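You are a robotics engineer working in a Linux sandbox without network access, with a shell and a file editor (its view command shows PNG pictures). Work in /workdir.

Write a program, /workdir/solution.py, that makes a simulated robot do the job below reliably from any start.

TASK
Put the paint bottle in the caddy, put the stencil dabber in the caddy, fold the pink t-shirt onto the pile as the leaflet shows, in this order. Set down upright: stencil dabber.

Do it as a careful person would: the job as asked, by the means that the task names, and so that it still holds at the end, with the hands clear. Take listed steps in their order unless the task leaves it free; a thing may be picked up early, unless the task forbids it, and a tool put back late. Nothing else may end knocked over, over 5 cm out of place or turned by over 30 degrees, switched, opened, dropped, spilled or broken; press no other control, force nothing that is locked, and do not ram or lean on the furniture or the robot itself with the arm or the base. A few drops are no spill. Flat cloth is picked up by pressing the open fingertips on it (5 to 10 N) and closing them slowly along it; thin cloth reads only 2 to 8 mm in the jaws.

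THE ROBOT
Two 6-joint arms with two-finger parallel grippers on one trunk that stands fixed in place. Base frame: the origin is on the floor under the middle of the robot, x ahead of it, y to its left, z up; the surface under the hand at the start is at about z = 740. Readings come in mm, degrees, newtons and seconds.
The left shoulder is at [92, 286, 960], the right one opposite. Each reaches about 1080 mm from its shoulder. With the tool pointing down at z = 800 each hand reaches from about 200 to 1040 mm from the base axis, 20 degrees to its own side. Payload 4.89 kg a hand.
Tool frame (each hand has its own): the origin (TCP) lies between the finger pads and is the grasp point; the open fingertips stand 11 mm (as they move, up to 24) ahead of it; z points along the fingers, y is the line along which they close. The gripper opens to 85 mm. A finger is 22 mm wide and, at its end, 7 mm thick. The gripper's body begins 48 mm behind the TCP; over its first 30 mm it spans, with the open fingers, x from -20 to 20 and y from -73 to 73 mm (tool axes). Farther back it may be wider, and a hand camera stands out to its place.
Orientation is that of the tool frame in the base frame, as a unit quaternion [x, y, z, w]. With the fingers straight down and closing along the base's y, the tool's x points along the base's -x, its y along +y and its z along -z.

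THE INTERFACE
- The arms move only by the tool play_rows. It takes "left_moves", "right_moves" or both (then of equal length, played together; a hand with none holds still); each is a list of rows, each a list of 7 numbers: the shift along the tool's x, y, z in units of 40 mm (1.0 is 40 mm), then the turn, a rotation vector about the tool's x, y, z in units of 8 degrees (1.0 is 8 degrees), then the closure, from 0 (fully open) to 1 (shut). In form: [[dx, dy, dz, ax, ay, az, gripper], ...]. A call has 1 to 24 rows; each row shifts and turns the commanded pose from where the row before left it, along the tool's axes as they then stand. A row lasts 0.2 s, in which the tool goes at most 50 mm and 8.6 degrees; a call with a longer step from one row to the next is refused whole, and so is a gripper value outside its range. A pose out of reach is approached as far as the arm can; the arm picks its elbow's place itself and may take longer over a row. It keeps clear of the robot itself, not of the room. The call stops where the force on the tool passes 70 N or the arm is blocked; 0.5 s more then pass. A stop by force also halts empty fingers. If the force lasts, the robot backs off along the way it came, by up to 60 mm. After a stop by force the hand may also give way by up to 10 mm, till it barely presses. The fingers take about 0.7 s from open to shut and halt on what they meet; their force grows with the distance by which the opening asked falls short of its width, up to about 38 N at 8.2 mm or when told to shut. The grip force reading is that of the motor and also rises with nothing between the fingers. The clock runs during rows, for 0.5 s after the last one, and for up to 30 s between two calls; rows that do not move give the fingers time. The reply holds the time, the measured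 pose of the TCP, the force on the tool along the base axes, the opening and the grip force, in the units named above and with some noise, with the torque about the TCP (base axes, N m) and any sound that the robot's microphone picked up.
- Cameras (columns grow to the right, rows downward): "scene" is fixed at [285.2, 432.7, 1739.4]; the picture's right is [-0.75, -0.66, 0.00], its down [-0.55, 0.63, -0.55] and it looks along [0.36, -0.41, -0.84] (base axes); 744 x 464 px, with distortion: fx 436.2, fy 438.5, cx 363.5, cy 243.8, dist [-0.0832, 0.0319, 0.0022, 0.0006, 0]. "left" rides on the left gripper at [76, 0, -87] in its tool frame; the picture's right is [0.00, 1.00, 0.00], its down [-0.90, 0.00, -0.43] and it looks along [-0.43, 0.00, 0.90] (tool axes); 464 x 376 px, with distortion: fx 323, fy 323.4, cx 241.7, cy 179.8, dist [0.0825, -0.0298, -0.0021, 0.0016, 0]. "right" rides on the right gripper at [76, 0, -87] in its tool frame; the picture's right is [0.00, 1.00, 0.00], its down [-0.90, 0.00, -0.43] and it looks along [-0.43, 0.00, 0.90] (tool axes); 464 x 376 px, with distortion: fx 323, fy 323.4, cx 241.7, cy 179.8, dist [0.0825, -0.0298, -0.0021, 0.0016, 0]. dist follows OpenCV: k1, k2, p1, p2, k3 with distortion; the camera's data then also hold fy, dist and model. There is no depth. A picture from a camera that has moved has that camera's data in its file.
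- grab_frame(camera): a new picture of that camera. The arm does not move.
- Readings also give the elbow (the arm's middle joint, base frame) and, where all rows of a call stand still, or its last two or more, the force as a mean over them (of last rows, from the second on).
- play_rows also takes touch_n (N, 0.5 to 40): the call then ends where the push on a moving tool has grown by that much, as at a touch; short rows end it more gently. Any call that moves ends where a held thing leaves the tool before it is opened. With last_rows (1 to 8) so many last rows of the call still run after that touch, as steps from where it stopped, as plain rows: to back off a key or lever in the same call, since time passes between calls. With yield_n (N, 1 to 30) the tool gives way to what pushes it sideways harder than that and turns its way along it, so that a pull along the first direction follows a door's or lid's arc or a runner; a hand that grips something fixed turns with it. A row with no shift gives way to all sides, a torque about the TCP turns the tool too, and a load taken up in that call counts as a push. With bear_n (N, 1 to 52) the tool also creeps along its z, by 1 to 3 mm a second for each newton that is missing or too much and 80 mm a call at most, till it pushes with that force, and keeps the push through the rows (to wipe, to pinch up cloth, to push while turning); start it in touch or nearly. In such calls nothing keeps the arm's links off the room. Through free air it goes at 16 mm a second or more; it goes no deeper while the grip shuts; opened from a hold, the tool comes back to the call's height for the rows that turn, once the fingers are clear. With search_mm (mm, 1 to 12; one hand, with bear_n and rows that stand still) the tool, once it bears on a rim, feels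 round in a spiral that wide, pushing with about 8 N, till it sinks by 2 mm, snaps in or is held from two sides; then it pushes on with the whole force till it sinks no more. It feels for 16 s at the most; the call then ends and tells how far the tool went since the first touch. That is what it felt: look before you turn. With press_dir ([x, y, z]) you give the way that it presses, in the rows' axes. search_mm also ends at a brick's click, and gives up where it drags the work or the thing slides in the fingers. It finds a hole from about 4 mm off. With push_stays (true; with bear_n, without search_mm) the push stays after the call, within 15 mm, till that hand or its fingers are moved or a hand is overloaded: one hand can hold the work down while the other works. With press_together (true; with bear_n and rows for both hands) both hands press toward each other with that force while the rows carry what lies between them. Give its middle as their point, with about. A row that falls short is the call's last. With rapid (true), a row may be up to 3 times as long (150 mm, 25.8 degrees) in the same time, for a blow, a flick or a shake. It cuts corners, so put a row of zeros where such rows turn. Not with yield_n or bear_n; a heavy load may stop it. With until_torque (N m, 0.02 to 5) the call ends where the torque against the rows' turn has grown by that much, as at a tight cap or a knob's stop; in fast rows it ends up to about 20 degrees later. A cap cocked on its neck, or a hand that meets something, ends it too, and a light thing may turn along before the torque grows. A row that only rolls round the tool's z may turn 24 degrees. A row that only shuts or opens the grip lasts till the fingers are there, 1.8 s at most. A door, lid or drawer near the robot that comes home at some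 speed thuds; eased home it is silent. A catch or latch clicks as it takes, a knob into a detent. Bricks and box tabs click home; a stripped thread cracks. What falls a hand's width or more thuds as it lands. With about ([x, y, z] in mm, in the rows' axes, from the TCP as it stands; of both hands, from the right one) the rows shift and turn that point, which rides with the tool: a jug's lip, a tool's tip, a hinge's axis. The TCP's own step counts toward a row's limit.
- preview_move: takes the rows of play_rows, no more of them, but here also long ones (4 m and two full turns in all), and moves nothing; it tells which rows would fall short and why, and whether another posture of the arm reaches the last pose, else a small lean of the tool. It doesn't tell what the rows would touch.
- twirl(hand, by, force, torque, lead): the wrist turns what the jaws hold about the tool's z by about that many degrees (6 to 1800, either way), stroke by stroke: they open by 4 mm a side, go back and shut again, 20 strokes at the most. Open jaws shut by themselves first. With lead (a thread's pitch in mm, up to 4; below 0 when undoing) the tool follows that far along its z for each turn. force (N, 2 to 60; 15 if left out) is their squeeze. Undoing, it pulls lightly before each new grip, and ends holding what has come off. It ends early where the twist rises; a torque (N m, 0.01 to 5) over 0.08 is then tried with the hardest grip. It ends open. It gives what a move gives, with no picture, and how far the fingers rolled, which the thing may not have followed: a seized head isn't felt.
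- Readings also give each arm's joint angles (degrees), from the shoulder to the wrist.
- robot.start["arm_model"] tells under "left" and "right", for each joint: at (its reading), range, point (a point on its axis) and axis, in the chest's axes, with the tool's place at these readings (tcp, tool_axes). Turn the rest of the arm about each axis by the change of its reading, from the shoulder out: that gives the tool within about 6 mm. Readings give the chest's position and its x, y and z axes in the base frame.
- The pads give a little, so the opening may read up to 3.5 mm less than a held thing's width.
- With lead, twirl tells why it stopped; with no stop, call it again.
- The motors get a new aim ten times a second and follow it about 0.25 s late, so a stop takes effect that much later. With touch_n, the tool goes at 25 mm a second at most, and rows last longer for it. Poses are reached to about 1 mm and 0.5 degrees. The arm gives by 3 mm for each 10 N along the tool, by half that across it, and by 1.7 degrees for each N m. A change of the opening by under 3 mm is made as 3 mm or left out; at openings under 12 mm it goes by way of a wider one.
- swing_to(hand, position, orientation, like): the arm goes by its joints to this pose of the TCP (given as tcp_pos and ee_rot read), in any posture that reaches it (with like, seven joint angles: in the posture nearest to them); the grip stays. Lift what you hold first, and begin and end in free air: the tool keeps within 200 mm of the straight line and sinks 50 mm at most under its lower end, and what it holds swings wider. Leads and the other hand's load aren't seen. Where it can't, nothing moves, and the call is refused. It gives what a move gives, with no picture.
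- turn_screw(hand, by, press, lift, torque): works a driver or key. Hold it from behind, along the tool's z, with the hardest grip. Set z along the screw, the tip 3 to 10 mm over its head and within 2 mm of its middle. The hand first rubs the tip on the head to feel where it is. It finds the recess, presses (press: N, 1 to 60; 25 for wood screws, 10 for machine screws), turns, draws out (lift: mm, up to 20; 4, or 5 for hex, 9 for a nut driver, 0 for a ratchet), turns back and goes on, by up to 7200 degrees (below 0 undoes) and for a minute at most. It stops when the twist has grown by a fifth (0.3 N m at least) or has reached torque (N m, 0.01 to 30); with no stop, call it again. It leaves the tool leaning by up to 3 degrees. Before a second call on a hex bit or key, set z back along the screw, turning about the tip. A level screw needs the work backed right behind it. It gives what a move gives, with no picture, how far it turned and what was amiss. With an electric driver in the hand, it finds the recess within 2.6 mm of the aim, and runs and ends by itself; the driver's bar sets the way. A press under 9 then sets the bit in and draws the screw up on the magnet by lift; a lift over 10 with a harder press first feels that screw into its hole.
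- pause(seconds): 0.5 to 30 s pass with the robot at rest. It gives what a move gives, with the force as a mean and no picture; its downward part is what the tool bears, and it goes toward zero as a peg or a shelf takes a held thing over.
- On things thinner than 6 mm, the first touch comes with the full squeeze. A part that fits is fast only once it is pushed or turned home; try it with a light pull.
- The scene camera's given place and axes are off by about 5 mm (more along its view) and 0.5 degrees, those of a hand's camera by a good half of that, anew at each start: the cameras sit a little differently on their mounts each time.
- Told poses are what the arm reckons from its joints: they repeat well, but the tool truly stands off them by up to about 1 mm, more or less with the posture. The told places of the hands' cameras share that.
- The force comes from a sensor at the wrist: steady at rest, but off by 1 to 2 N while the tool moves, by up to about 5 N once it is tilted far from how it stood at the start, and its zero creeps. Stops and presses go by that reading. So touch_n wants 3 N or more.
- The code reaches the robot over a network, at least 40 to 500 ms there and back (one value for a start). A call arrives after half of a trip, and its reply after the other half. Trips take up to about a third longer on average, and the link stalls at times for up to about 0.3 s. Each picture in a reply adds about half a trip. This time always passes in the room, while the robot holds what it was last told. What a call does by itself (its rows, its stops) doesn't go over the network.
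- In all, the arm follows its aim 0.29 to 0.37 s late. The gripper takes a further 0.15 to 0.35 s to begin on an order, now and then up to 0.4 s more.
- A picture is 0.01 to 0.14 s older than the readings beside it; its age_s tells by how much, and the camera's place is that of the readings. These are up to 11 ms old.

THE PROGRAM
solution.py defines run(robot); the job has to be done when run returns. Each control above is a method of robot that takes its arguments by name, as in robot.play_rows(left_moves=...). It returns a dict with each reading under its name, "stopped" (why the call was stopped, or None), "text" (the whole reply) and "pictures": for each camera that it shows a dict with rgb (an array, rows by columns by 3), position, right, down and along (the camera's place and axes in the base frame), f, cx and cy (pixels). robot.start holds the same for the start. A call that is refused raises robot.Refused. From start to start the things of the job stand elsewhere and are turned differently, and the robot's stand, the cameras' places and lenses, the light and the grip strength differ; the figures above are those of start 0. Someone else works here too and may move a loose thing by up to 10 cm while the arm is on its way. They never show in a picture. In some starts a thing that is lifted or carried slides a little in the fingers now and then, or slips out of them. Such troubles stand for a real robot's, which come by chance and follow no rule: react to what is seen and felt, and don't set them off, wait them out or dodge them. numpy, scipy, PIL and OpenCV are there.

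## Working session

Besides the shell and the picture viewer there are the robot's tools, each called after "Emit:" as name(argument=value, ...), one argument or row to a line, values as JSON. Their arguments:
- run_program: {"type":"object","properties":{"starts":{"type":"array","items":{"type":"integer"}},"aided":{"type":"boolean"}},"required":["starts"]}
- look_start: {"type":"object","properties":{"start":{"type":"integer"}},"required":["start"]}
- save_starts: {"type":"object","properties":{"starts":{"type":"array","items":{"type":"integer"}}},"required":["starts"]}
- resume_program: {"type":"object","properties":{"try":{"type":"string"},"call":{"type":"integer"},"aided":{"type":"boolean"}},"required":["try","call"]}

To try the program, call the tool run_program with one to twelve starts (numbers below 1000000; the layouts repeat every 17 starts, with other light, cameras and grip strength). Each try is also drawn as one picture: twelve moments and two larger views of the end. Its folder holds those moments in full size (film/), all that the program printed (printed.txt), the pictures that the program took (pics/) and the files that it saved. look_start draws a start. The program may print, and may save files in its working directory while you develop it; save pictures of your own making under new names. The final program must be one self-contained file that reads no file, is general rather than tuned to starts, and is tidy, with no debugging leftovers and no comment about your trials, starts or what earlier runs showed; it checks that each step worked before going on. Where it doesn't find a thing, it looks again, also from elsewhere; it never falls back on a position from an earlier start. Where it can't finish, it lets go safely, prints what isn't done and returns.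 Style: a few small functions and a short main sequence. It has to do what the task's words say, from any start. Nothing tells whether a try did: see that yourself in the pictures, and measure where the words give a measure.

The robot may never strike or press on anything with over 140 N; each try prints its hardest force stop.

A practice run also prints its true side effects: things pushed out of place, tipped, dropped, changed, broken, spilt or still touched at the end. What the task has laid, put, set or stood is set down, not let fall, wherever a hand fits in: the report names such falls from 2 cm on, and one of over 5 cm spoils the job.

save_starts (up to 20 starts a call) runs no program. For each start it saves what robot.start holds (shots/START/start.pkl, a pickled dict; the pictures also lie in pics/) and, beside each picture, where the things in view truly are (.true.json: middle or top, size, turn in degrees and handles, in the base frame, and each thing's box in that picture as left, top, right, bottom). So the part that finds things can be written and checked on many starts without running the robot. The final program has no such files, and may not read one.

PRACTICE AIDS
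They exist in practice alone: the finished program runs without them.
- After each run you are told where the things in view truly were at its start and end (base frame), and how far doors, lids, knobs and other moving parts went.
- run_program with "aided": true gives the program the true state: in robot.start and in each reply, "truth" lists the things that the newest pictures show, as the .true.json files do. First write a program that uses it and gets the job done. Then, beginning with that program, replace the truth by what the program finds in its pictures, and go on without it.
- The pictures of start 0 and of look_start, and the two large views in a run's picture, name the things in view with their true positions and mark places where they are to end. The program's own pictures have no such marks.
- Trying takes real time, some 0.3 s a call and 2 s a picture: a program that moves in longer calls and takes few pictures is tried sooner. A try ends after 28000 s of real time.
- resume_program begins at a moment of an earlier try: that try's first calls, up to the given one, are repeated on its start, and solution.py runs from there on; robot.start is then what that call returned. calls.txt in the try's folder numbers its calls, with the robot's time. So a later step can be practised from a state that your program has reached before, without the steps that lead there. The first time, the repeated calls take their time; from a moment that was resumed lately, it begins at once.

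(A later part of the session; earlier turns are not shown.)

View /tmp/leaf.png

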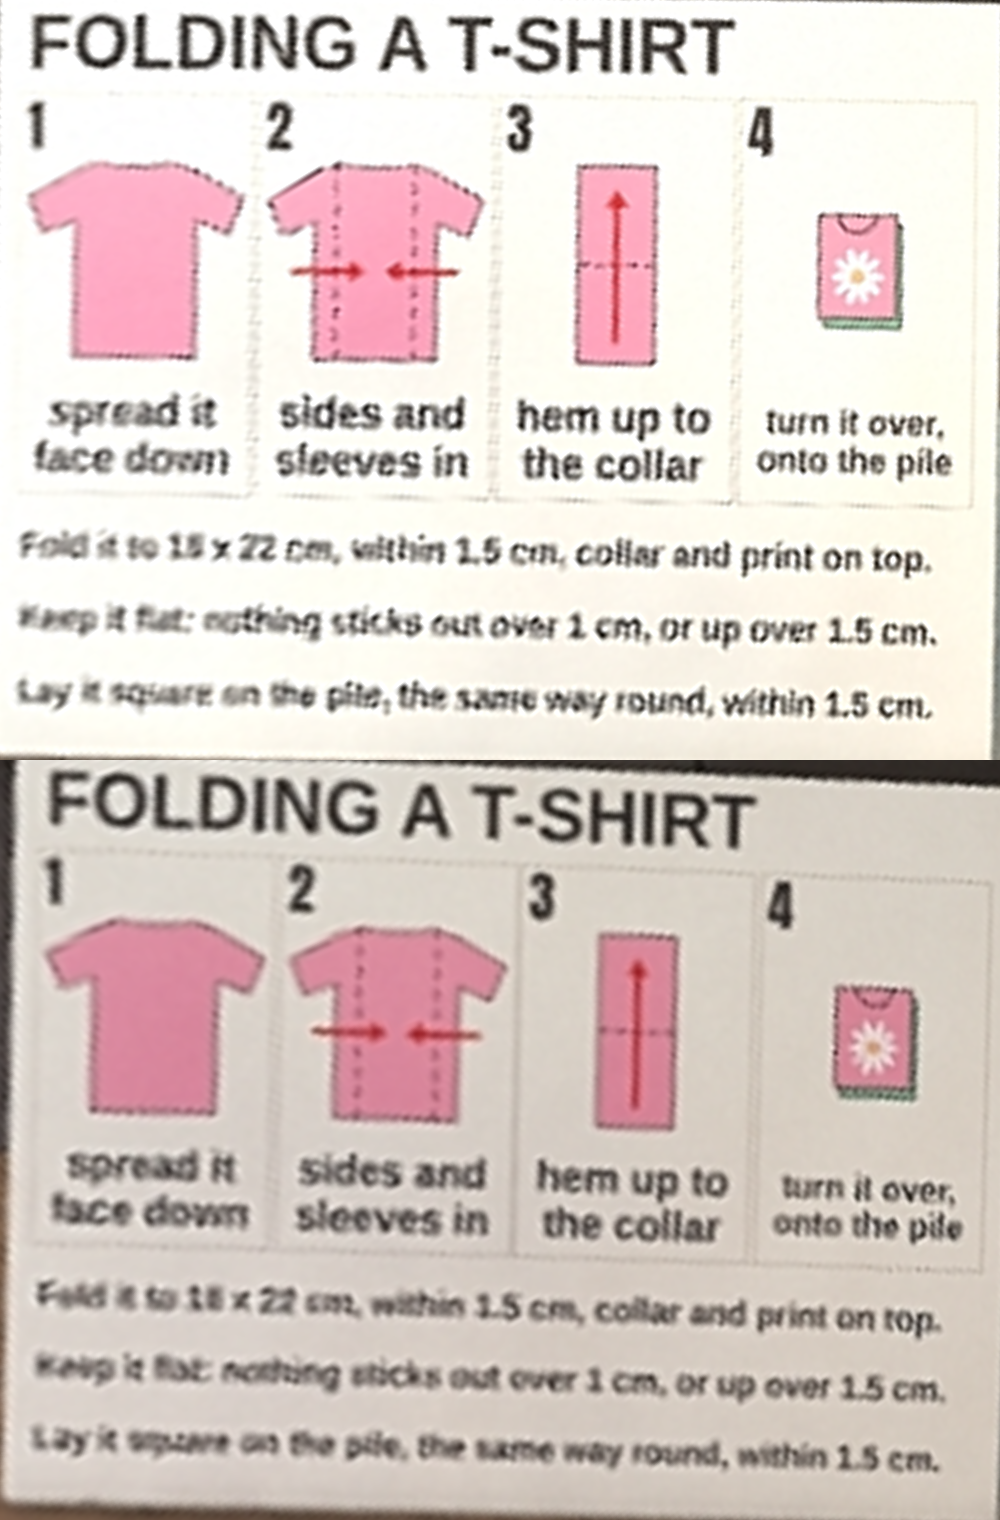

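```bash
mkdir -p /workdir/dev; cd /workdir
cat > dev/cam.py <<'EOF'
import numpy as np, cv2, json, pickle
def project(cam, P):
    P=np.asarray(P,float); d=P-np.asarray(cam['position'])
    z=d@np.asarray(cam['along']); x=d@np.asarray(cam['right'])/z; y=d@np.asarray(cam['down'])/z
    k1,k2,p1,p2,k3=cam['dist']; r2=x*x+y*y; g=1+k1*r2+k2*r2*r2+k3*r2**3
    u=x*g+2*p1*x*y+p2*(r2+2*x*x); v=y*g+p1*(r2+2*y*y)+2*p2*x*y
    uv=np.stack([cam['f']*u+cam['cx'],cam['fy']*v+cam['cy']],-1)
    uv[(z<=1)|(r2>1.6)]=-1e4
    return uv
def ortho(cam,z=740,x0=300,x1=1400,y0=-950,y1=650,s=2.0):
    xs=np.arange(x1,x0,-s); ys=np.arange(y1,y0,-s)
    X,Y=np.meshgrid(xs,ys,indexing='ij')
    uv=project(cam,np.stack([X,Y,np.full_like(X,z)],-1)).astype(np.float32)
    return cv2.remap(cam['rgb'],uv[...,0],uv[...,1],cv2.INTER_CUBIC)
def grid(im,x0,x1,y0,y1,s,step=100,col=(255,255,0)):
    im=im.copy()
    for x in range(int(np.ceil(x0/step))*step,int(x1),step):
        for y in range(int(np.ceil(y0/step))*step,int(y1),step):
            cv2.drawMarker(im,(int((y1-y)/s),int((x1-x)/s)),col,cv2.MARKER_CROSS,5,1)
        cv2.putText(im,str(x),(0,int((x1-x)/s)+4),0,0.35,col,1)
    for y in range(int(np.ceil(y0/step))*step,int(y1),step):
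        cv2.putText(im,str(y),(int((y1-y)/s)-12,im.shape[0]-3),0,0.35,col,1)
    return im
def load(png):
    c=json.load(open(png[:-4]+'.json')); c['rgb']=cv2.imread(png)[...,::-1].copy(); return c
def save(p,rgb): cv2.imwrite(p,np.ascontiguousarray(rgb[...,::-1]))
EOF
python3 -c "
import sys; sys.path.insert(0,'dev')
from cam import *
ims=[]
for i in [0,2,3,5,7,8,9,12,14,16,1,6]:
    c=load(f'shots/{i}/pics/000_scene.png')
    im=grid(ortho(c,s=3),300,1400,-950,650,3)
    cv2.putText(im,str(i),(40,25),0,0.8,(255,255,255),2)
    ims.append(im)
save('/tmp/o.png',np.vstack([np.hstack(ims[j*3:j*3+3]) for j in range(4)]))
"
```

```text
(no output)
```

View /tmp/o.png

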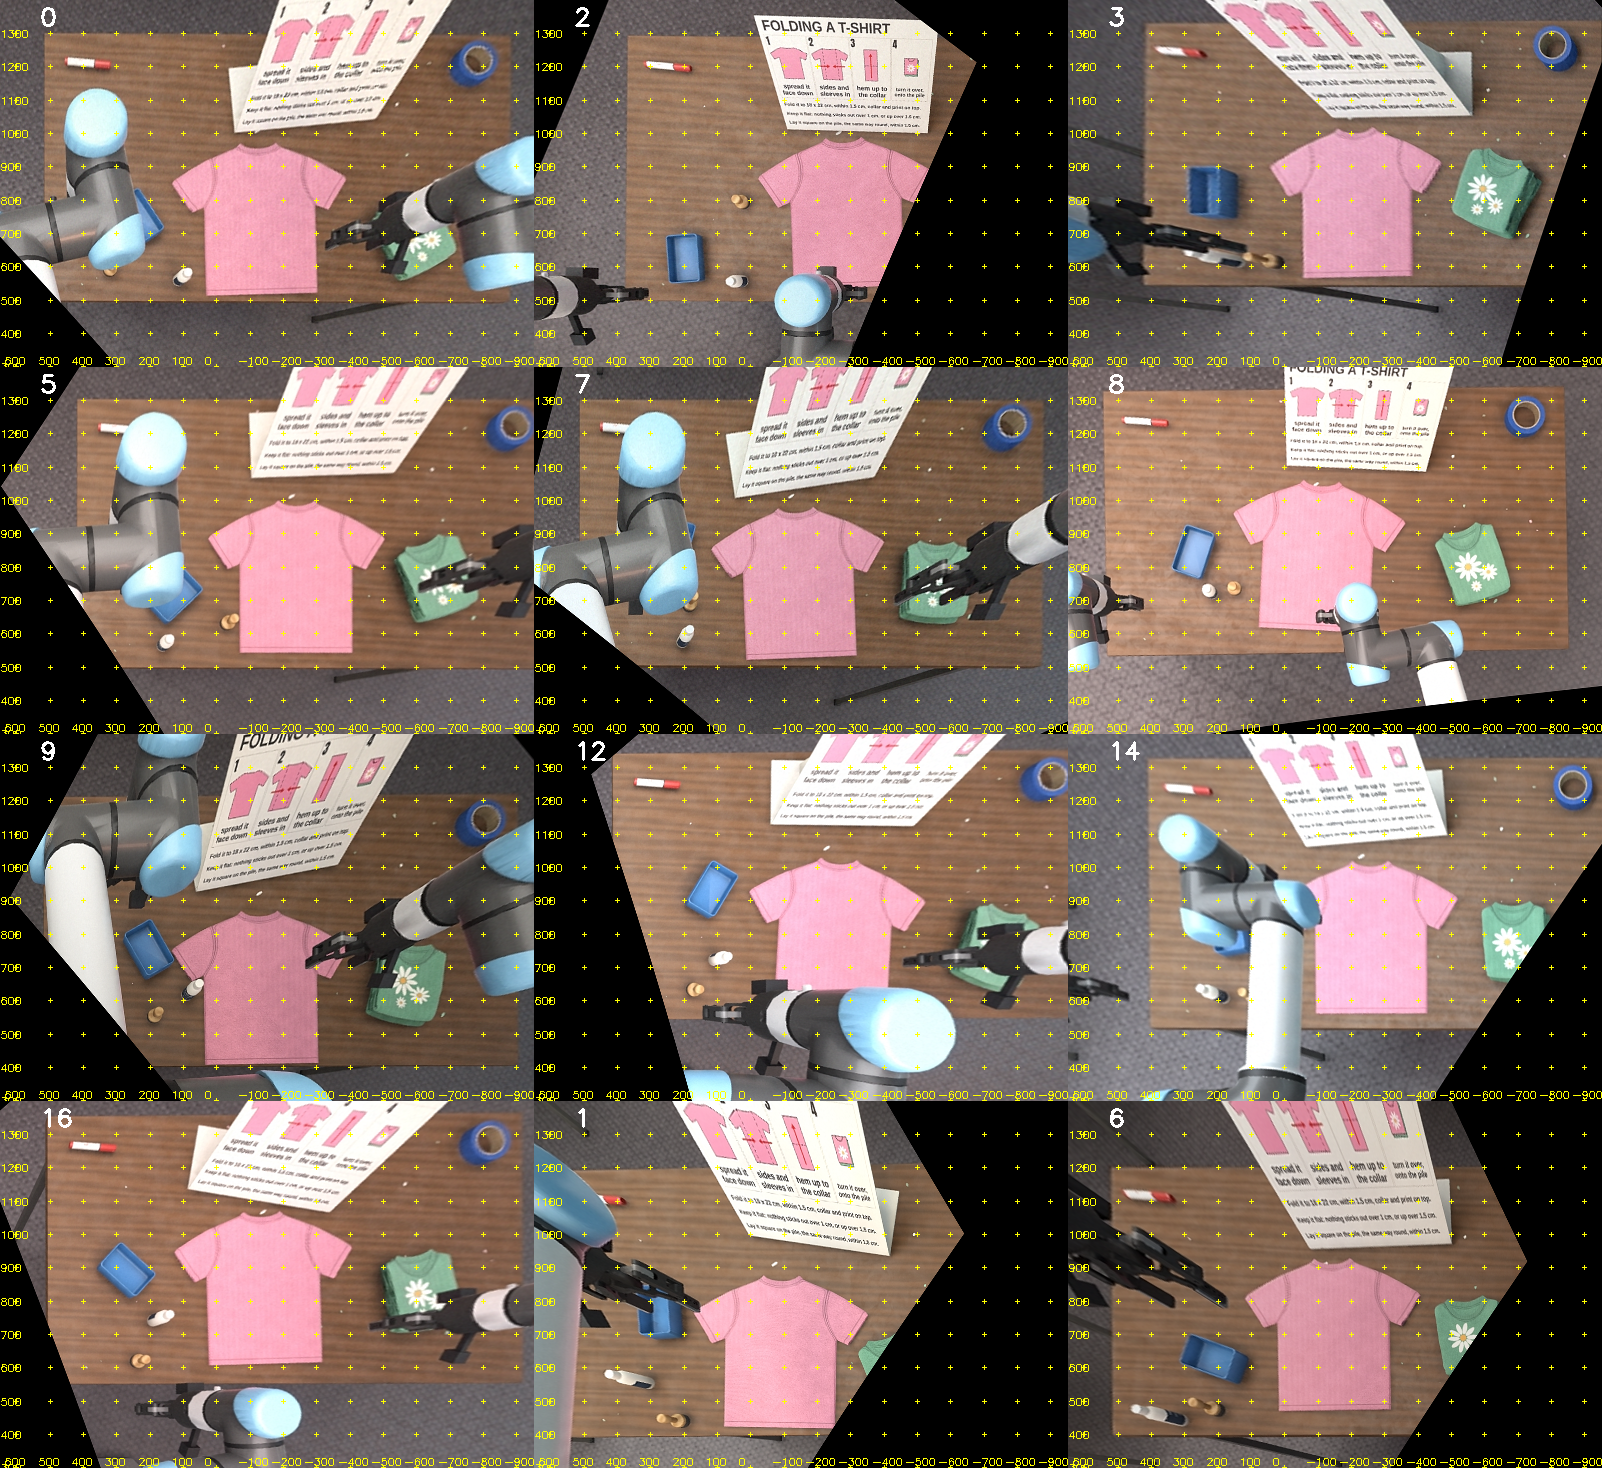

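```bash
cd /workdir; cat > dev/base.py <<'EOF'
import time, pickle
import numpy as np, cv2
from scipy.spatial.transform import Rotation as Rot

HANDS = ("left", "right")
UP = np.array([0., 0., 1.])

def unit(v):
    v = np.asarray(v, float)
    return v / np.linalg.norm(v)

def turn(axis, deg):
    return Rot.from_rotvec(unit(axis) * np.radians(deg)).as_matrix()

DOWN = np.diag([-1., 1., -1.])

def tool(yaw=0., lean=0., toward=0.):
    """fingers down, turned by yaw; tips leaning by lean toward the heading"""
    a = np.radians(toward)
    return turn([np.sin(a), -np.cos(a), 0], lean) @ turn(UP, yaw) @ DOWN

def closure(gap):
    return float(np.clip(1 - gap / 85., 0, 1))

class Rig:
    def __init__(self, robot):
        self.robot = robot
        self.grip = {h: 0. for h in HANDS}
        for h in HANDS:
            g = robot.start[h + "_finger_gap"]
            self.grip[h] = 1. if g < 12 else closure(g)
        self.last = robot.start
        self.t0 = time.time()
    def pose(self, h):
        return np.array(self.last[h + "_tcp_pos"], float), Rot.from_quat(self.last[h + "_ee_rot"]).as_matrix()
    def rows(self, h, path):
        p, R = self.pose(h)
        out = []
        for q, Q, g in path:
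            out.append([*(R.T @ (q - p) / 40), *(np.degrees(Rot.from_matrix(R.T @ Q).as_rotvec()) / 8), g])
            p, R = q, Q
        return [[float(x) for x in r] for r in out]
    def play(self, paths, **opt):
        n = max(len(p) for p in paths.values())
        paths = {h: p + [p[-1]] * (n - len(p)) for h, p in paths.items()}
        k = -(-n // 24); size = -(-n // k)
        for i in range(0, n, size):
            part = {h: p[i:i + size] for h, p in paths.items()}
            self.last = self.robot.play_rows(**{h + "_moves": self.rows(h, p) for h, p in part.items()}, **opt)
            for h in part:
                self.grip[h] = part[h][-1][2]
            if self.last["stopped"]:
                break
        return self.last
    def go(self, goals, step=40., dstep=7., **opt):
        """goals: hand -> list of (p, R, grip or None) waypoints; equal counts"""
        goals = {h: (g if isinstance(g, list) else [g]) for h, g in goals.items()}
        cur = {h: (*self.pose(h), self.grip[h]) for h in goals}
        paths = {h: [] for h in goals}
        for k in range(max(len(g) for g in goals.values())):
            nxt = {}
            n = 1
            for h, g in goals.items():
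                w = g[min(k, len(g) - 1)]
                p = cur[h][0] if w[0] is None else np.array(w[0], float)
                R = cur[h][1] if len(w) < 2 or w[1] is None else w[1]
                c = cur[h][2] if len(w) < 3 or w[2] is None else w[2]
                nxt[h] = (p, R, c)
                ang = np.degrees(Rot.from_matrix(cur[h][1].T @ R).magnitude())
                n = max(n, int(np.ceil(np.linalg.norm(p - cur[h][0]) / step)), int(np.ceil(ang / dstep)))
            for h in goals:
                (p0, R0, c0), (p1, R1, c1) = cur[h], nxt[h]
                w = Rot.from_matrix(R0.T @ R1).as_rotvec()
                for t in np.arange(1, n + 1) / n:
                    paths[h].append((p0 + t * (p1 - p0), R0 @ Rot.from_rotvec(t * w).as_matrix(), c0 + t * (c1 - c0)))
            cur = nxt
        return self.play(paths, **opt)
    def log(self, tag=""):
        r = self.last
        s = f"[{tag}] t={r['clock']:.1f} real={time.time()-self.t0:.0f} pics={list(r.get('pictures',{}))} stop={r['stopped']}"
        for h in HANDS:
            s += f"\n    {h[0]} p={r[h+'_tcp_pos']} F={r[h+'_contact_force']} gap={r[h+'_finger_gap']} gf={r[h+'_finger_force']} q={r[h+'_joint angles']}"
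        print(s, flush=True)
    def snap(self, cam):
        return self.robot.grab_frame(camera=cam)["pictures"][cam]

def truth(r, name):
    return next(t for t in r["truth"] if t["name"] == name and "centre" in t)
EOF
cat > dev/e1.py <<'EOF'
def run(robot):
    g = Rig(robot)
    print(robot.start.keys())
    t = truth(robot.start, "pink t-shirt")
    c = np.array(t["own_corners"])[0]
    R = tool(0)
    p = c + [25, 25, 0]
    g.go({"right": (p + [0, 0, 60], R, closure(40)), "left": ([450, 300, 1000], tool(-60), None)}); g.log("over")
    print(g.last["text"]); print(g.last.get("truth"))
    g.go({"right": (p + [0, 0, 30],)}); g.log("near")
    g.go({"right": (p + [0, 0, 5],)}, step=4, touch_n=5); g.log("touch")
    print(g.last["text"])
    g.snap("right"); g.log("snap")
    q, R = g.pose("right")
    gs = np.linspace(closure(40), 1, 10)
    rows = [[0, 0, 0, 0, 0, 0, float(x)] for x in list(gs) + [1, 1]]
    g.last = robot.play_rows(right_moves=rows, bear_n=7); g.grip["right"] = 1.; g.log("pinch")
    print(g.last["text"])
    g.snap("right")
    q, R = g.pose("right")
    g.go({"right": (q + [0, 10, 50],)}, step=15); g.log("lift")
    g.snap("right"); g.snap("scene"); g.snap("left")
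    print(g.last.get("truth"))
    g.go({"right": [(q + [0, 60, 70],), (q + [0, 110, 40],), (q + [0, 130, 10],)]}, step=15); g.log("over")
    g.snap("right"); g.snap("scene"); g.snap("left")
    g.go({"right": [(None, None, closure(30))]}); g.log("open")
    g.go({"right": [(q + [0, 130, 200],)]}); g.log("up")
    g.snap("right"); g.snap("scene"); g.snap("left")
    print(g.last.get("truth"))
EOF
cat dev/base.py dev/e1.py > solution.py
```

```text
(no output)
```

Emit:
run_program(
  starts=[0],
  aided=true,
)

```text
start 0: the program ran to its end; ended at 25 s after 19 calls; force stops 0; side effects: none; picture: runs/002_start0/film.png
truly, at the start (base frame, mm): paint bottle middle [562.0, 117.0, 782.0], turned -47.0 degrees; caddy top [738.0, 243.0, 744.0], turned -56.0 degrees; stencil dabber middle [591.0, 323.0, 768.0], turned 76.0 degrees; pink t-shirt middle [752.0, -125.0, 742.0], its own corners (two of the hem, then the upper outer ends) [[526.0, -298.0, 742.0], [516.0, 35.0, 742.0], [859.0, 130.0, 743.0], [874.0, -374.0, 743.0]], the middle of its top edge [955.0, -119.0, 742.0], 100% lying open; caddy middle [738.0, 243.0, 757.0], turned -56.0 degrees
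truly, at the end (base frame, mm): paint bottle middle [562.0, 117.0, 782.0], turned -47.0 degrees; caddy top [738.0, 243.0, 744.0], turned -56.0 degrees; stencil dabber middle [591.0, 323.0, 768.0], turned 76.0 degrees; pink t-shirt middle [740.0, -118.0, 744.0], its own corners (two of the hem, then the upper outer ends) [[526.0, -159.0, 756.0], [505.0, 18.0, 742.0], [846.0, 125.0, 742.0], [819.0, -353.0, 742.0]], the middle of its top edge [946.0, -123.0, 742.0], 88% lying open; caddy middle [738.0, 243.0, 757.0], turned -56.0 degrees
, 'yaw': 76.0, 'tilt': 0, 'foot_top_z': [740.0, 796.0]}, {'name': 'pink t-shirt', 'centre': [745.0, -131.0, 745.0], 'corners': [[866.0, -376.0, 742.0], [845.0, 126.0, 743.0], [505.0, 18.0, 742.0], [530.0, -277.0, 787.0]], 'top_z': 801.0, 'own_corners': [[530.0, -277.0, 787.0], [505.0, 18.0, 742.0], [845.0, 126.0, 743.0], [866.0, -376.0, 742.0]], 'lies_open': 1.0, 'neck': [948.0, -122.0, 742.0]}, {'name': 'folded green t-shirt', 'centre': [691.0, -555.0, 771.0], 'size': [189.0, 229.0, 21.0], 'yaw': -61.0, 'tilt': 0, 'foot_top_z': [761.0, 782.0]}, {'name': 'folded green t-shirt', 'centre': [694.0, -567.0, 750.0], 'size': [189.0, 229.0, 21.0], 'yaw': -64.0, 'tilt': 0, 'foot_top_z': [738.0, 762.0]}, {'name': 'caddy', 'centre': [738.0, 243.0, 757.0], 'size': [90.0, 140.0, 35.0], 'yaw': -56.0, 'tilt': 0, 'foot_top_z': [740.0, 775.0]}]
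[over] t=20.6 real=141 pics=[] stop=None
    l p=[450.1, 300.4, 1000.2] F=[-0.4, -0.5, 0.0] gap=85.1 gf=0.1 q=[-2.1, -11.3, 0.0, 121.4, 110.2, 90.0, -62.0]
    r p=[551.8, -143.3, 775.9] F=[-0.3, -1.4, -0.1] gap=3.8 gf=6.2 q=[15.6, 29.6, 0.0, 113.0, 142.7, 90.0, 15.5]
[open] t=22.7 real=154 pics=[] stop=None
    l p=[450.1, 300.4, 1000.2] F=[-0.3, -0.5, 0.1] gap=85.1 gf=0.1 q=[-2.1, -11.3, 0.0, 121.4, 110.2, 90.0, -62.0]
    r p=[551.7, -143.5, 775.9] F=[-0.3, -1.0, -1.0] gap=30.1 gf=0.0 q=[15.6, 29.6, 0.0, 113.1, 142.7, 90.0, 15.5]
[up] t=24.5 real=157 pics=[] stop=None
    l p=[450.1, 300.3, 1000.1] F=[-0.2, -0.5, -0.4] gap=85.1 gf=0.2 q=[-2.1, -11.3, 0.0, 121.4, 110.2, 90.0, -62.0]
    r p=[551.3, -142.3, 965.9] F=[-0.3, -0.2, -1.2] gap=30.1 gf=0.1 q=[15.7, 12.6, 0.0, 102.5, 115.3, 90.0, 15.6]
[{'name': 'paint bottle', 'centre': [562.0, 117.0, 782.0], 'size': [35.0, 35.0, 84.0], 'yaw': -47.0, 'tilt': 0, 'foot_top_z': [740.0, 824.0]}, {'name': 'caddy', 'top': [738.0, 243.0, 744.0], 'size': [80.0, 130.0], 'yaw': -56.0}, {'name': 'stencil dabber', 'centre': [591.0, 323.0, 768.0], 'size': [40.0, 40.0, 56.0], 'yaw': 76.0, 'tilt': 0, 'foot_top_z': [740.0, 796.0]}, {'name': 'pink t-shirt', 'centre': [740.0, -118.0, 744.0], 'corners': [[961.0, -178.0, 742.0], [835.0, 132.0, 743.0], [505.0, 18.0, 742.0], [808.0, -358.0, 743.0]], 'top_z': 767.0, 'own_corners': [[526.0, -159.0, 756.0], [505.0, 18.0, 742.0], [846.0, 125.0, 742.0], [819.0, -353.0, 742.0]], 'lies_open': 0.88, 'neck': [946.0, -123.0, 742.0]}, {'name': 'caddy', 'centre': [738.0, 243.0, 757.0], 'size': [90.0, 140.0, 35.0], 'yaw': -56.0, 'tilt': 0, 'foot_top_z': [740.0, 775.0]}]
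```

```bash
cd /workdir/runs/002_start0; ls . pics film; cut -c1-260 printed.txt | head -80; cat calls.txt | cut -c1-200
```

```text
.:
calls.txt
film
film.png
pics
printed.txt
solution.py

film:
00_0s.png
01_5s.png
02_5s.png
03_15s.png
04_15s.png
05_17s.png
06_17s.png
07_21s.png
08_21s.png
09_25s.png
10_25s.png
11_25s.png

pics:
000_left.json
000_left.png
000_right.json
000_right.png
000_scene.json
000_scene.png
005_right.json
005_right.png
008_right.json
008_right.png
010_right.json
010_right.png
011_scene.json
011_scene.png
012_left.json
012_left.png
014_right.json
014_right.png
015_scene.json
015_scene.png
016_left.json
016_left.png
019_right.json
019_right.png
020_scene.json
020_scene.png
021_left.json
021_left.png
dict_keys(['stopped', 'text', 'clock', 'left_tcp_pos', 'left_ee_rot', 'left_contact_force', 'left_moment', 'left_finger_gap', 'left_finger_force', 'left_joint angles', 'left_elbow', 'right_tcp_pos', 'right_ee_rot', 'right_contact_force', 'right_moment', 'right
[over] t=2.5 real=2 pics=[] stop=None
    l p=[450.0, 300.5, 1000.3] F=[-0.2, -0.4, 0.3] gap=85.1 gf=0.1 q=[-2.2, -11.3, 0.0, 121.4, 110.2, 90.0, -62.0]
    r p=[550.7, -272.7, 801.8] F=[-0.4, 0.7, -0.4] gap=40.0 gf=0.1 q=[1.6, 21.6, 0.0, 121.0, 142.6, 90.1, 1.6]
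clock: 2.5
left_tcp_pos: [450.0, 300.5, 1000.3]
left_ee_rot: [0.499, 0.867, 0.001, 0.0]
left_contact_force: [-0.2, -0.4, 0.3]
left_moment: [0.09, -0.04, 0.01]
left_finger_gap: 85.1
left_finger_force: 0.1
left_joint angles: [-2.2, -11.3, 0.0, 121.4, 110.2, 90.0, -62.0]
left_elbow: [-22.9, 410.1, 1377.1]
right_tcp_pos: [550.7, -272.7, 801.8]
right_ee_rot: [0.0, 1.0, -0.001, 0.0]
right_contact_force: [-0.4, 0.7, -0.4]
right_moment: [-0.08, -0.06, 0.02]
right_finger_gap: 40.0
right_finger_force: 0.1
right_joint angles: [1.6, 21.6, 0.0, 121.0, 142.6, 90.1, 1.6]
right_elbow: [216.1, -408.9, 1355.0]
left joints allow a turn about the tool's z of: [110.0, -230.0]
right joints allow a turn about the tool's z of: [170.0, -170.0]
chest position: [0.0, 0.1, 959.9]
chest axes: [[1.0, 0.0, 0.0], [0.0, 1.0, 0.0], [0.0, 0.0, 1.0]]
[{'name': 'paint bottle', 'centre': [562.0, 117.0, 782.0], 'size': [35.0, 35.0, 84.0], 'yaw': -47.0, 'tilt': 0, 'foot_top_z': [740.0, 824.0]}, {'name': 'caddy', 'top': [738.0, 243.0, 744.0], 'size': [80.0, 130.0], 'yaw': -56.0}, {'name': 'stencil dabber', 'cen
[near] t=3.5 real=4 pics=[] stop=None
    l p=[450.0, 300.5, 1000.2] F=[0.1, -0.7, 0.1] gap=85.1 gf=0.0 q=[-2.1, -11.3, 0.0, 121.4, 110.2, 90.0, -62.0]
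    r p=[551.4, -273.1, 772.1] F=[-0.6, 0.0, -0.2] gap=39.7 gf=0.0 q=[1.6, 25.5, 0.0, 121.7, 147.2, 90.1, 1.6]
[touch] t=5.0 real=13 pics=[] stop=stopped in row 5 (right hand): the force on the tool changed by as much as was asked; the commanded pose now lies on the row's line, as far along as the tool got
    l p=[450.1, 300.4, 1000.2] F=[-0.4, -0.8, -0.2] gap=85.1 gf=0.2 q=[-2.1, -11.3, 0.0, 121.4, 110.2, 90.0, -62.0]
    r p=[551.2, -273.1, 764.7] F=[-0.6, -0.6, 1.5] gap=40.0 gf=0.0 q=[1.5, 26.5, 0.0, 121.9, 148.4, 90.0, 1.5]
clock: 5.0
left_tcp_pos: [450.1, 300.4, 1000.2]
left_ee_rot: [0.499, 0.867, 0.001, 0.0]
left_contact_force: [-0.4, -0.8, -0.2]
left_moment: [0.15, -0.05, 0.02]
left_finger_gap: 85.1
left_finger_force: 0.2
left_joint angles: [-2.1, -11.3, 0.0, 121.4, 110.2, 90.0, -62.0]
left_elbow: [-22.9, 410.1, 1377.1]
right_tcp_pos: [551.2, -273.1, 764.7]
right_ee_rot: [0.0, 1.0, 0.0, 0.0]
right_contact_force: [-0.6, -0.6, 1.5]
right_moment: [0.04, -0.08, 0.02]
right_finger_gap: 40.0
right_finger_force: 0.0
right_joint angles: [1.5, 26.5, 0.0, 121.9, 148.4, 90.0, 1.5]
right_elbow: [249.0, -408.0, 1340.1]
right joints allow a turn about the tool's z of: [170.0, -170.0]
chest position: [0.0, 0.1, 959.9]
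chest axes: [[1.0, 0.0, 0.0], [0.0, 1.0, 0.0], [0.0, 0.0, 1.0]]
stopped in row 5 (right hand): the force on the tool changed by as much as was asked; the commanded pose now lies on the row's line, as far along as the tool got
[snap] t=5.0 real=15 pics=[] stop=stopped in row 5 (right hand): the force on the tool changed by as much as was asked; the commanded pose now lies on the row's line, as far along as the tool got
    l p=[450.1, 300.4, 1000.2] F=[-0.4, -0.8, -0.2] gap=85.1 gf=0.2 q=[-2.1, -11.3, 0.0, 121.4, 110.2, 90.0, -62.0]
    r p=[551.2, -273.1, 764.7] F=[-0.6, -0.6, 1.5] gap=40.0 gf=0.0 q=[1.5, 26.5, 0.0, 121.9, 148.4, 90.0, 1.5]
[pinch] t=15.4 real=85 pics=[] stop=None
    l p=[450.0, 300.5, 1000.2] F=[-0.4, -0.8, 0.1] gap=85.1 gf=0.1 q=[-2.1, -11.3, 0.0, 121.4, 110.2, 90.0, -62.0]
    r p=[551.4, -272.9, 766.0] F=[-0.6, 0.8, 6.9] gap=4.8 gf=9.0 q=[1.3, 26.2, 0.0, 122.1, 148.5, 89.6, 1.2]
clock: 15.4
left_tcp_pos: [450.0, 300.5, 1000.2]
left_ee_rot: [0.499, 0.867, 0.001, 0.0]
left_contact_force: [-0.4, -0.8, 0.1]
left_mean force: [-0.41, -0.72, -0.04]
left_moment: [0.15, -0.06, 0.01]
left_finger_gap: 85.1
left_finger_force: 0.1
left_joint angles: [-2.1, -11.3, 0.0, 121.4, 110.2, 90.0, -62.0]
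left_elbow: [-22.9, 410.1, 1377.1]
right_tcp_pos: [551.4, -272.9, 766.0]
right_ee_rot: [-0.002, 1.0, 0.003, 0.002]
right_contact_force: [-0.6, 0.8, 6.9]
right_mean force: [-0.71, 0.84, 6.98]
right_moment: [0.08, -0.12, 0.01]
right_finger_gap: 4.8
right_finger_force: 9.0
right_joint angles: [1.3, 26.2, 0.0, 122.1, 148.5, 89.6, 1.2]
right_elbow: [248.0, -409.0, 1341.0]
right joints allow a turn about the tool's z of: [170.0, -170.0]
chest position: [-0.1, 0.2, 959.9]
1 2.5 s play_rows
2 3.5 s play_rows
3 5.0 s play_rows
4 5.2 s grab_frame
5 15.4 s play_rows
6 15.5 s grab_frame
7 17.1 s play_rows
8 17.2 s grab_frame
9 17.4 s grab_frame
10 17.6 s grab_frame
11 20.6 s play_rows
12 20.7 s grab_frame
13 20.9 s grab_frame
14 21.1 s grab_frame
15 22.7 s play_rows
16 24.5 s play_rows
17 24.6 s grab_frame
18 24.8 s grab_frame
19 25.0 s grab_frame
```

View /workdir/runs/002_start0/film.png

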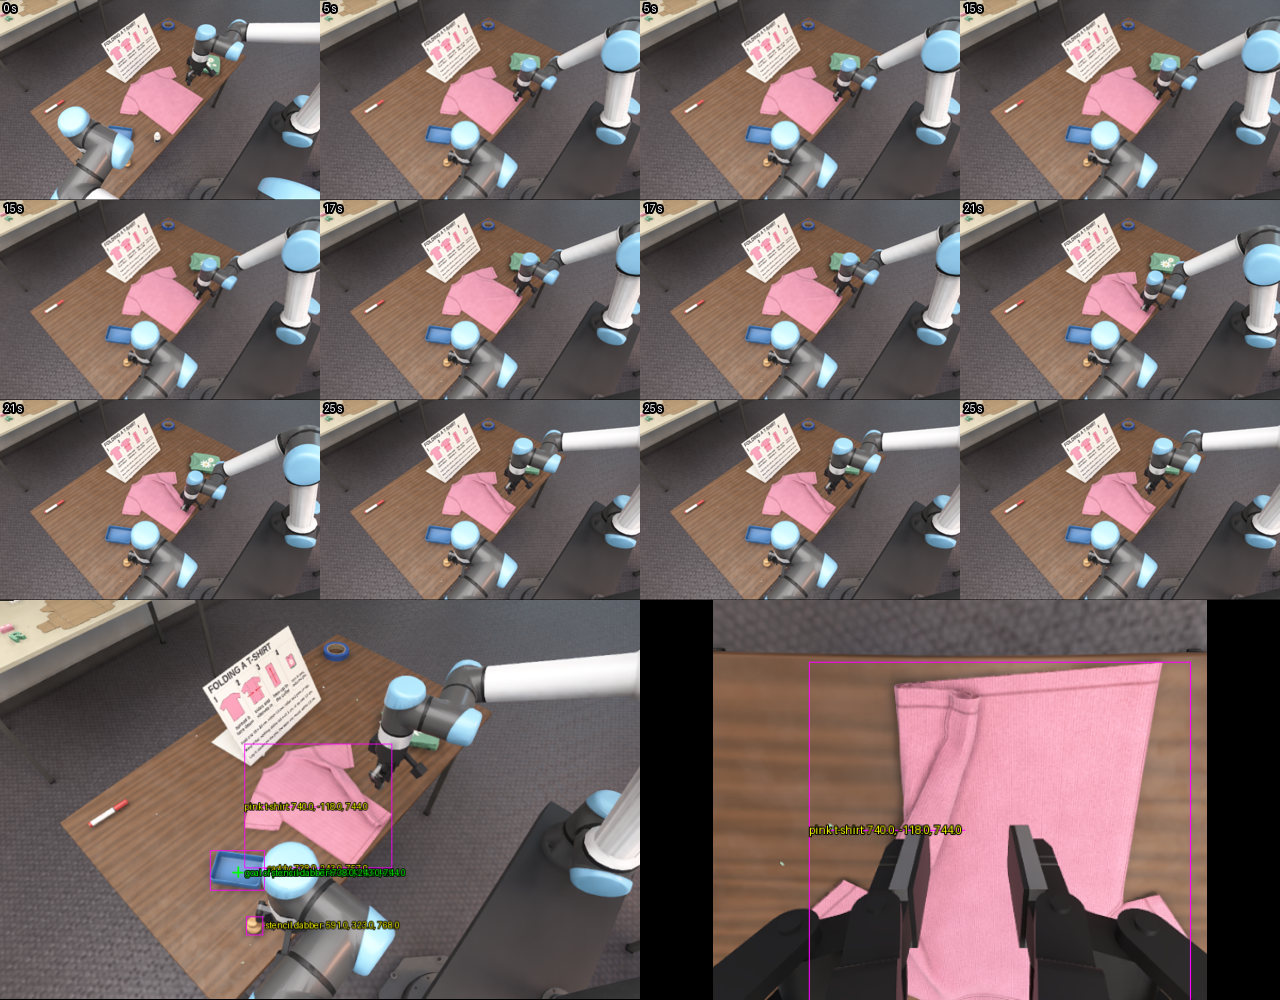

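```bash
cd /workdir; cat > dev/mont.py <<'EOF'
import sys, glob, cv2, numpy as np, os
# usage: mont.py out ncols scale files...
out,n,sc=sys.argv[1],int(sys.argv[2]),float(sys.argv[3]); fs=sys.argv[4:]
ims=[]
for f in fs:
    im=cv2.imread(f); h=int(376*sc); im=cv2.resize(im,(int(im.shape[1]*h/im.shape[0]),h),interpolation=cv2.INTER_CUBIC if h>im.shape[0] else cv2.INTER_AREA)
    cv2.putText(im,os.path.basename(f)[:-4],(3,14),0,0.5,(0,255,255),1); ims.append(im)
rows=[np.hstack(ims[i:i+n]) for i in range(0,len(ims),n)]
W=max(r.shape[1] for r in rows)
cv2.imwrite(out,np.vstack([np.pad(r,((0,0),(0,W-r.shape[1]),(0,0))) for r in rows]))
EOF
cd runs/002_start0/pics; python3 ../../../dev/mont.py /tmp/a.png 3 1.1 005_right.png 008_right.png 010_right.png 012_left.png 014_right.png 016_left.png 019_right.png 021_left.png; grep -A2 "lift\]" ../printed.txt | cut -c1-200
```

```text
[lift] t=17.1 real=104 pics=[] stop=None
    l p=[450.1, 300.4, 1000.1] F=[-0.3, -0.6, -0.1] gap=85.1 gf=0.1 q=[-2.1, -11.3, 0.0, 121.4, 110.2, 90.0, -62.0]
    r p=[551.9, -262.8, 812.9] F=[-0.7, 0.1, -0.2] gap=4.5 gf=7.3 q=[2.7, 20.6, 0.0, 119.8, 140.2, 90.1, 2.6]
```

View /tmp/a.png

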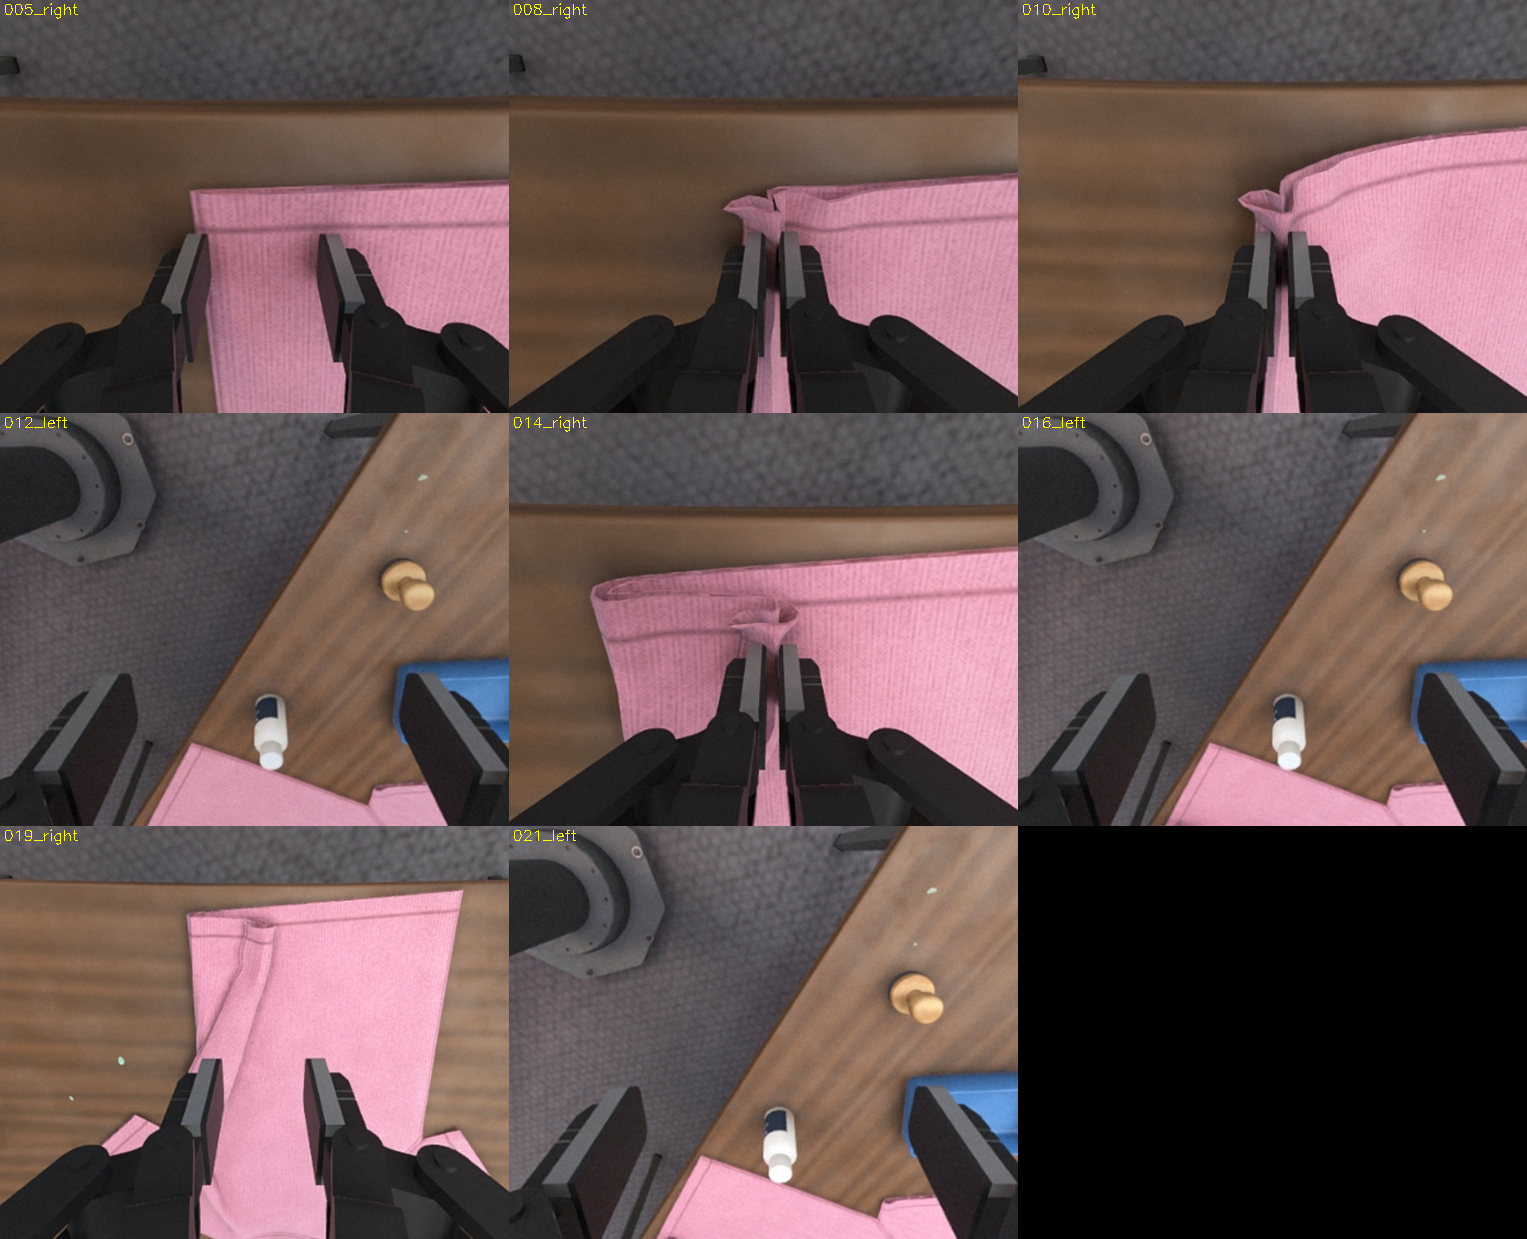

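```bash
cd /workdir
python3 -c "
import sys; sys.path.insert(0,'dev')
from cam import *
import json
ims=[]
for i in [5,16,10,15]:
    c=load(f'shots/{i}/pics/000_scene.png')
    t=[t for t in json.load(open(f'shots/{i}/pics/000_scene.true.json'))['things'] if t['name']=='pink t-shirt'][0]
    C=np.array(t['own_corners'])[:,:2]; o=(C[0]+C[1])/2; v=(C[1]-C[0]); v/=np.linalg.norm(v); u=np.array([v[1],-v[0]])
    print(i,[(np.round((p-o)@u),np.round((p-o)@v)) for p in list(C)+[np.array(t['neck'][:2]),np.array(t['centre'][:2])]])
    us=np.arange(480,-30,-0.75); vs=np.arange(290,-290,-0.75)
    U,V=np.meshgrid(us,vs,indexing='ij')
    P=np.dstack([o+U[...,None]*u+V[...,None]*v,np.full_like(U,742)])
    uv=project(c,P).astype(np.float32)
    im=cv2.remap(c['rgb'],uv[...,0],uv[...,1],cv2.INTER_CUBIC)
    ims.append(grid(im,-30,480,-290,290,0.75,50,(0,255,255)))
save('/tmp/o.png',np.vstack([np.hstack(ims[:2]),np.hstack(ims[2:])]))
"
```

```text
5 [(np.float64(-0.0), np.float64(-167.0)), (np.float64(0.0), np.float64(167.0)), (np.float64(346.0), np.float64(254.0)), (np.float64(347.0), np.float64(-251.0)), (np.float64(434.0), np.float64(2.0)), (np.float64(231.0), np.float64(1.0))]
16 [(np.float64(-0.0), np.float64(-167.0)), (np.float64(0.0), np.float64(167.0)), (np.float64(346.0), np.float64(252.0)), (np.float64(346.0), np.float64(-253.0)), (np.float64(434.0), np.float64(0.0)), (np.float64(231.0), np.float64(-0.0))]
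10 [(np.float64(-0.0), np.float64(-167.0)), (np.float64(0.0), np.float64(167.0)), (np.float64(346.0), np.float64(254.0)), (np.float64(347.0), np.float64(-251.0)), (np.float64(434.0), np.float64(2.0)), (np.float64(231.0), np.float64(1.0))]
15 [(np.float64(-0.0), np.float64(-167.0)), (np.float64(0.0), np.float64(167.0)), (np.float64(346.0), np.float64(254.0)), (np.float64(347.0), np.float64(-251.0)), (np.float64(434.0), np.float64(2.0)), (np.float64(231.0), np.float64(1.0))]
```

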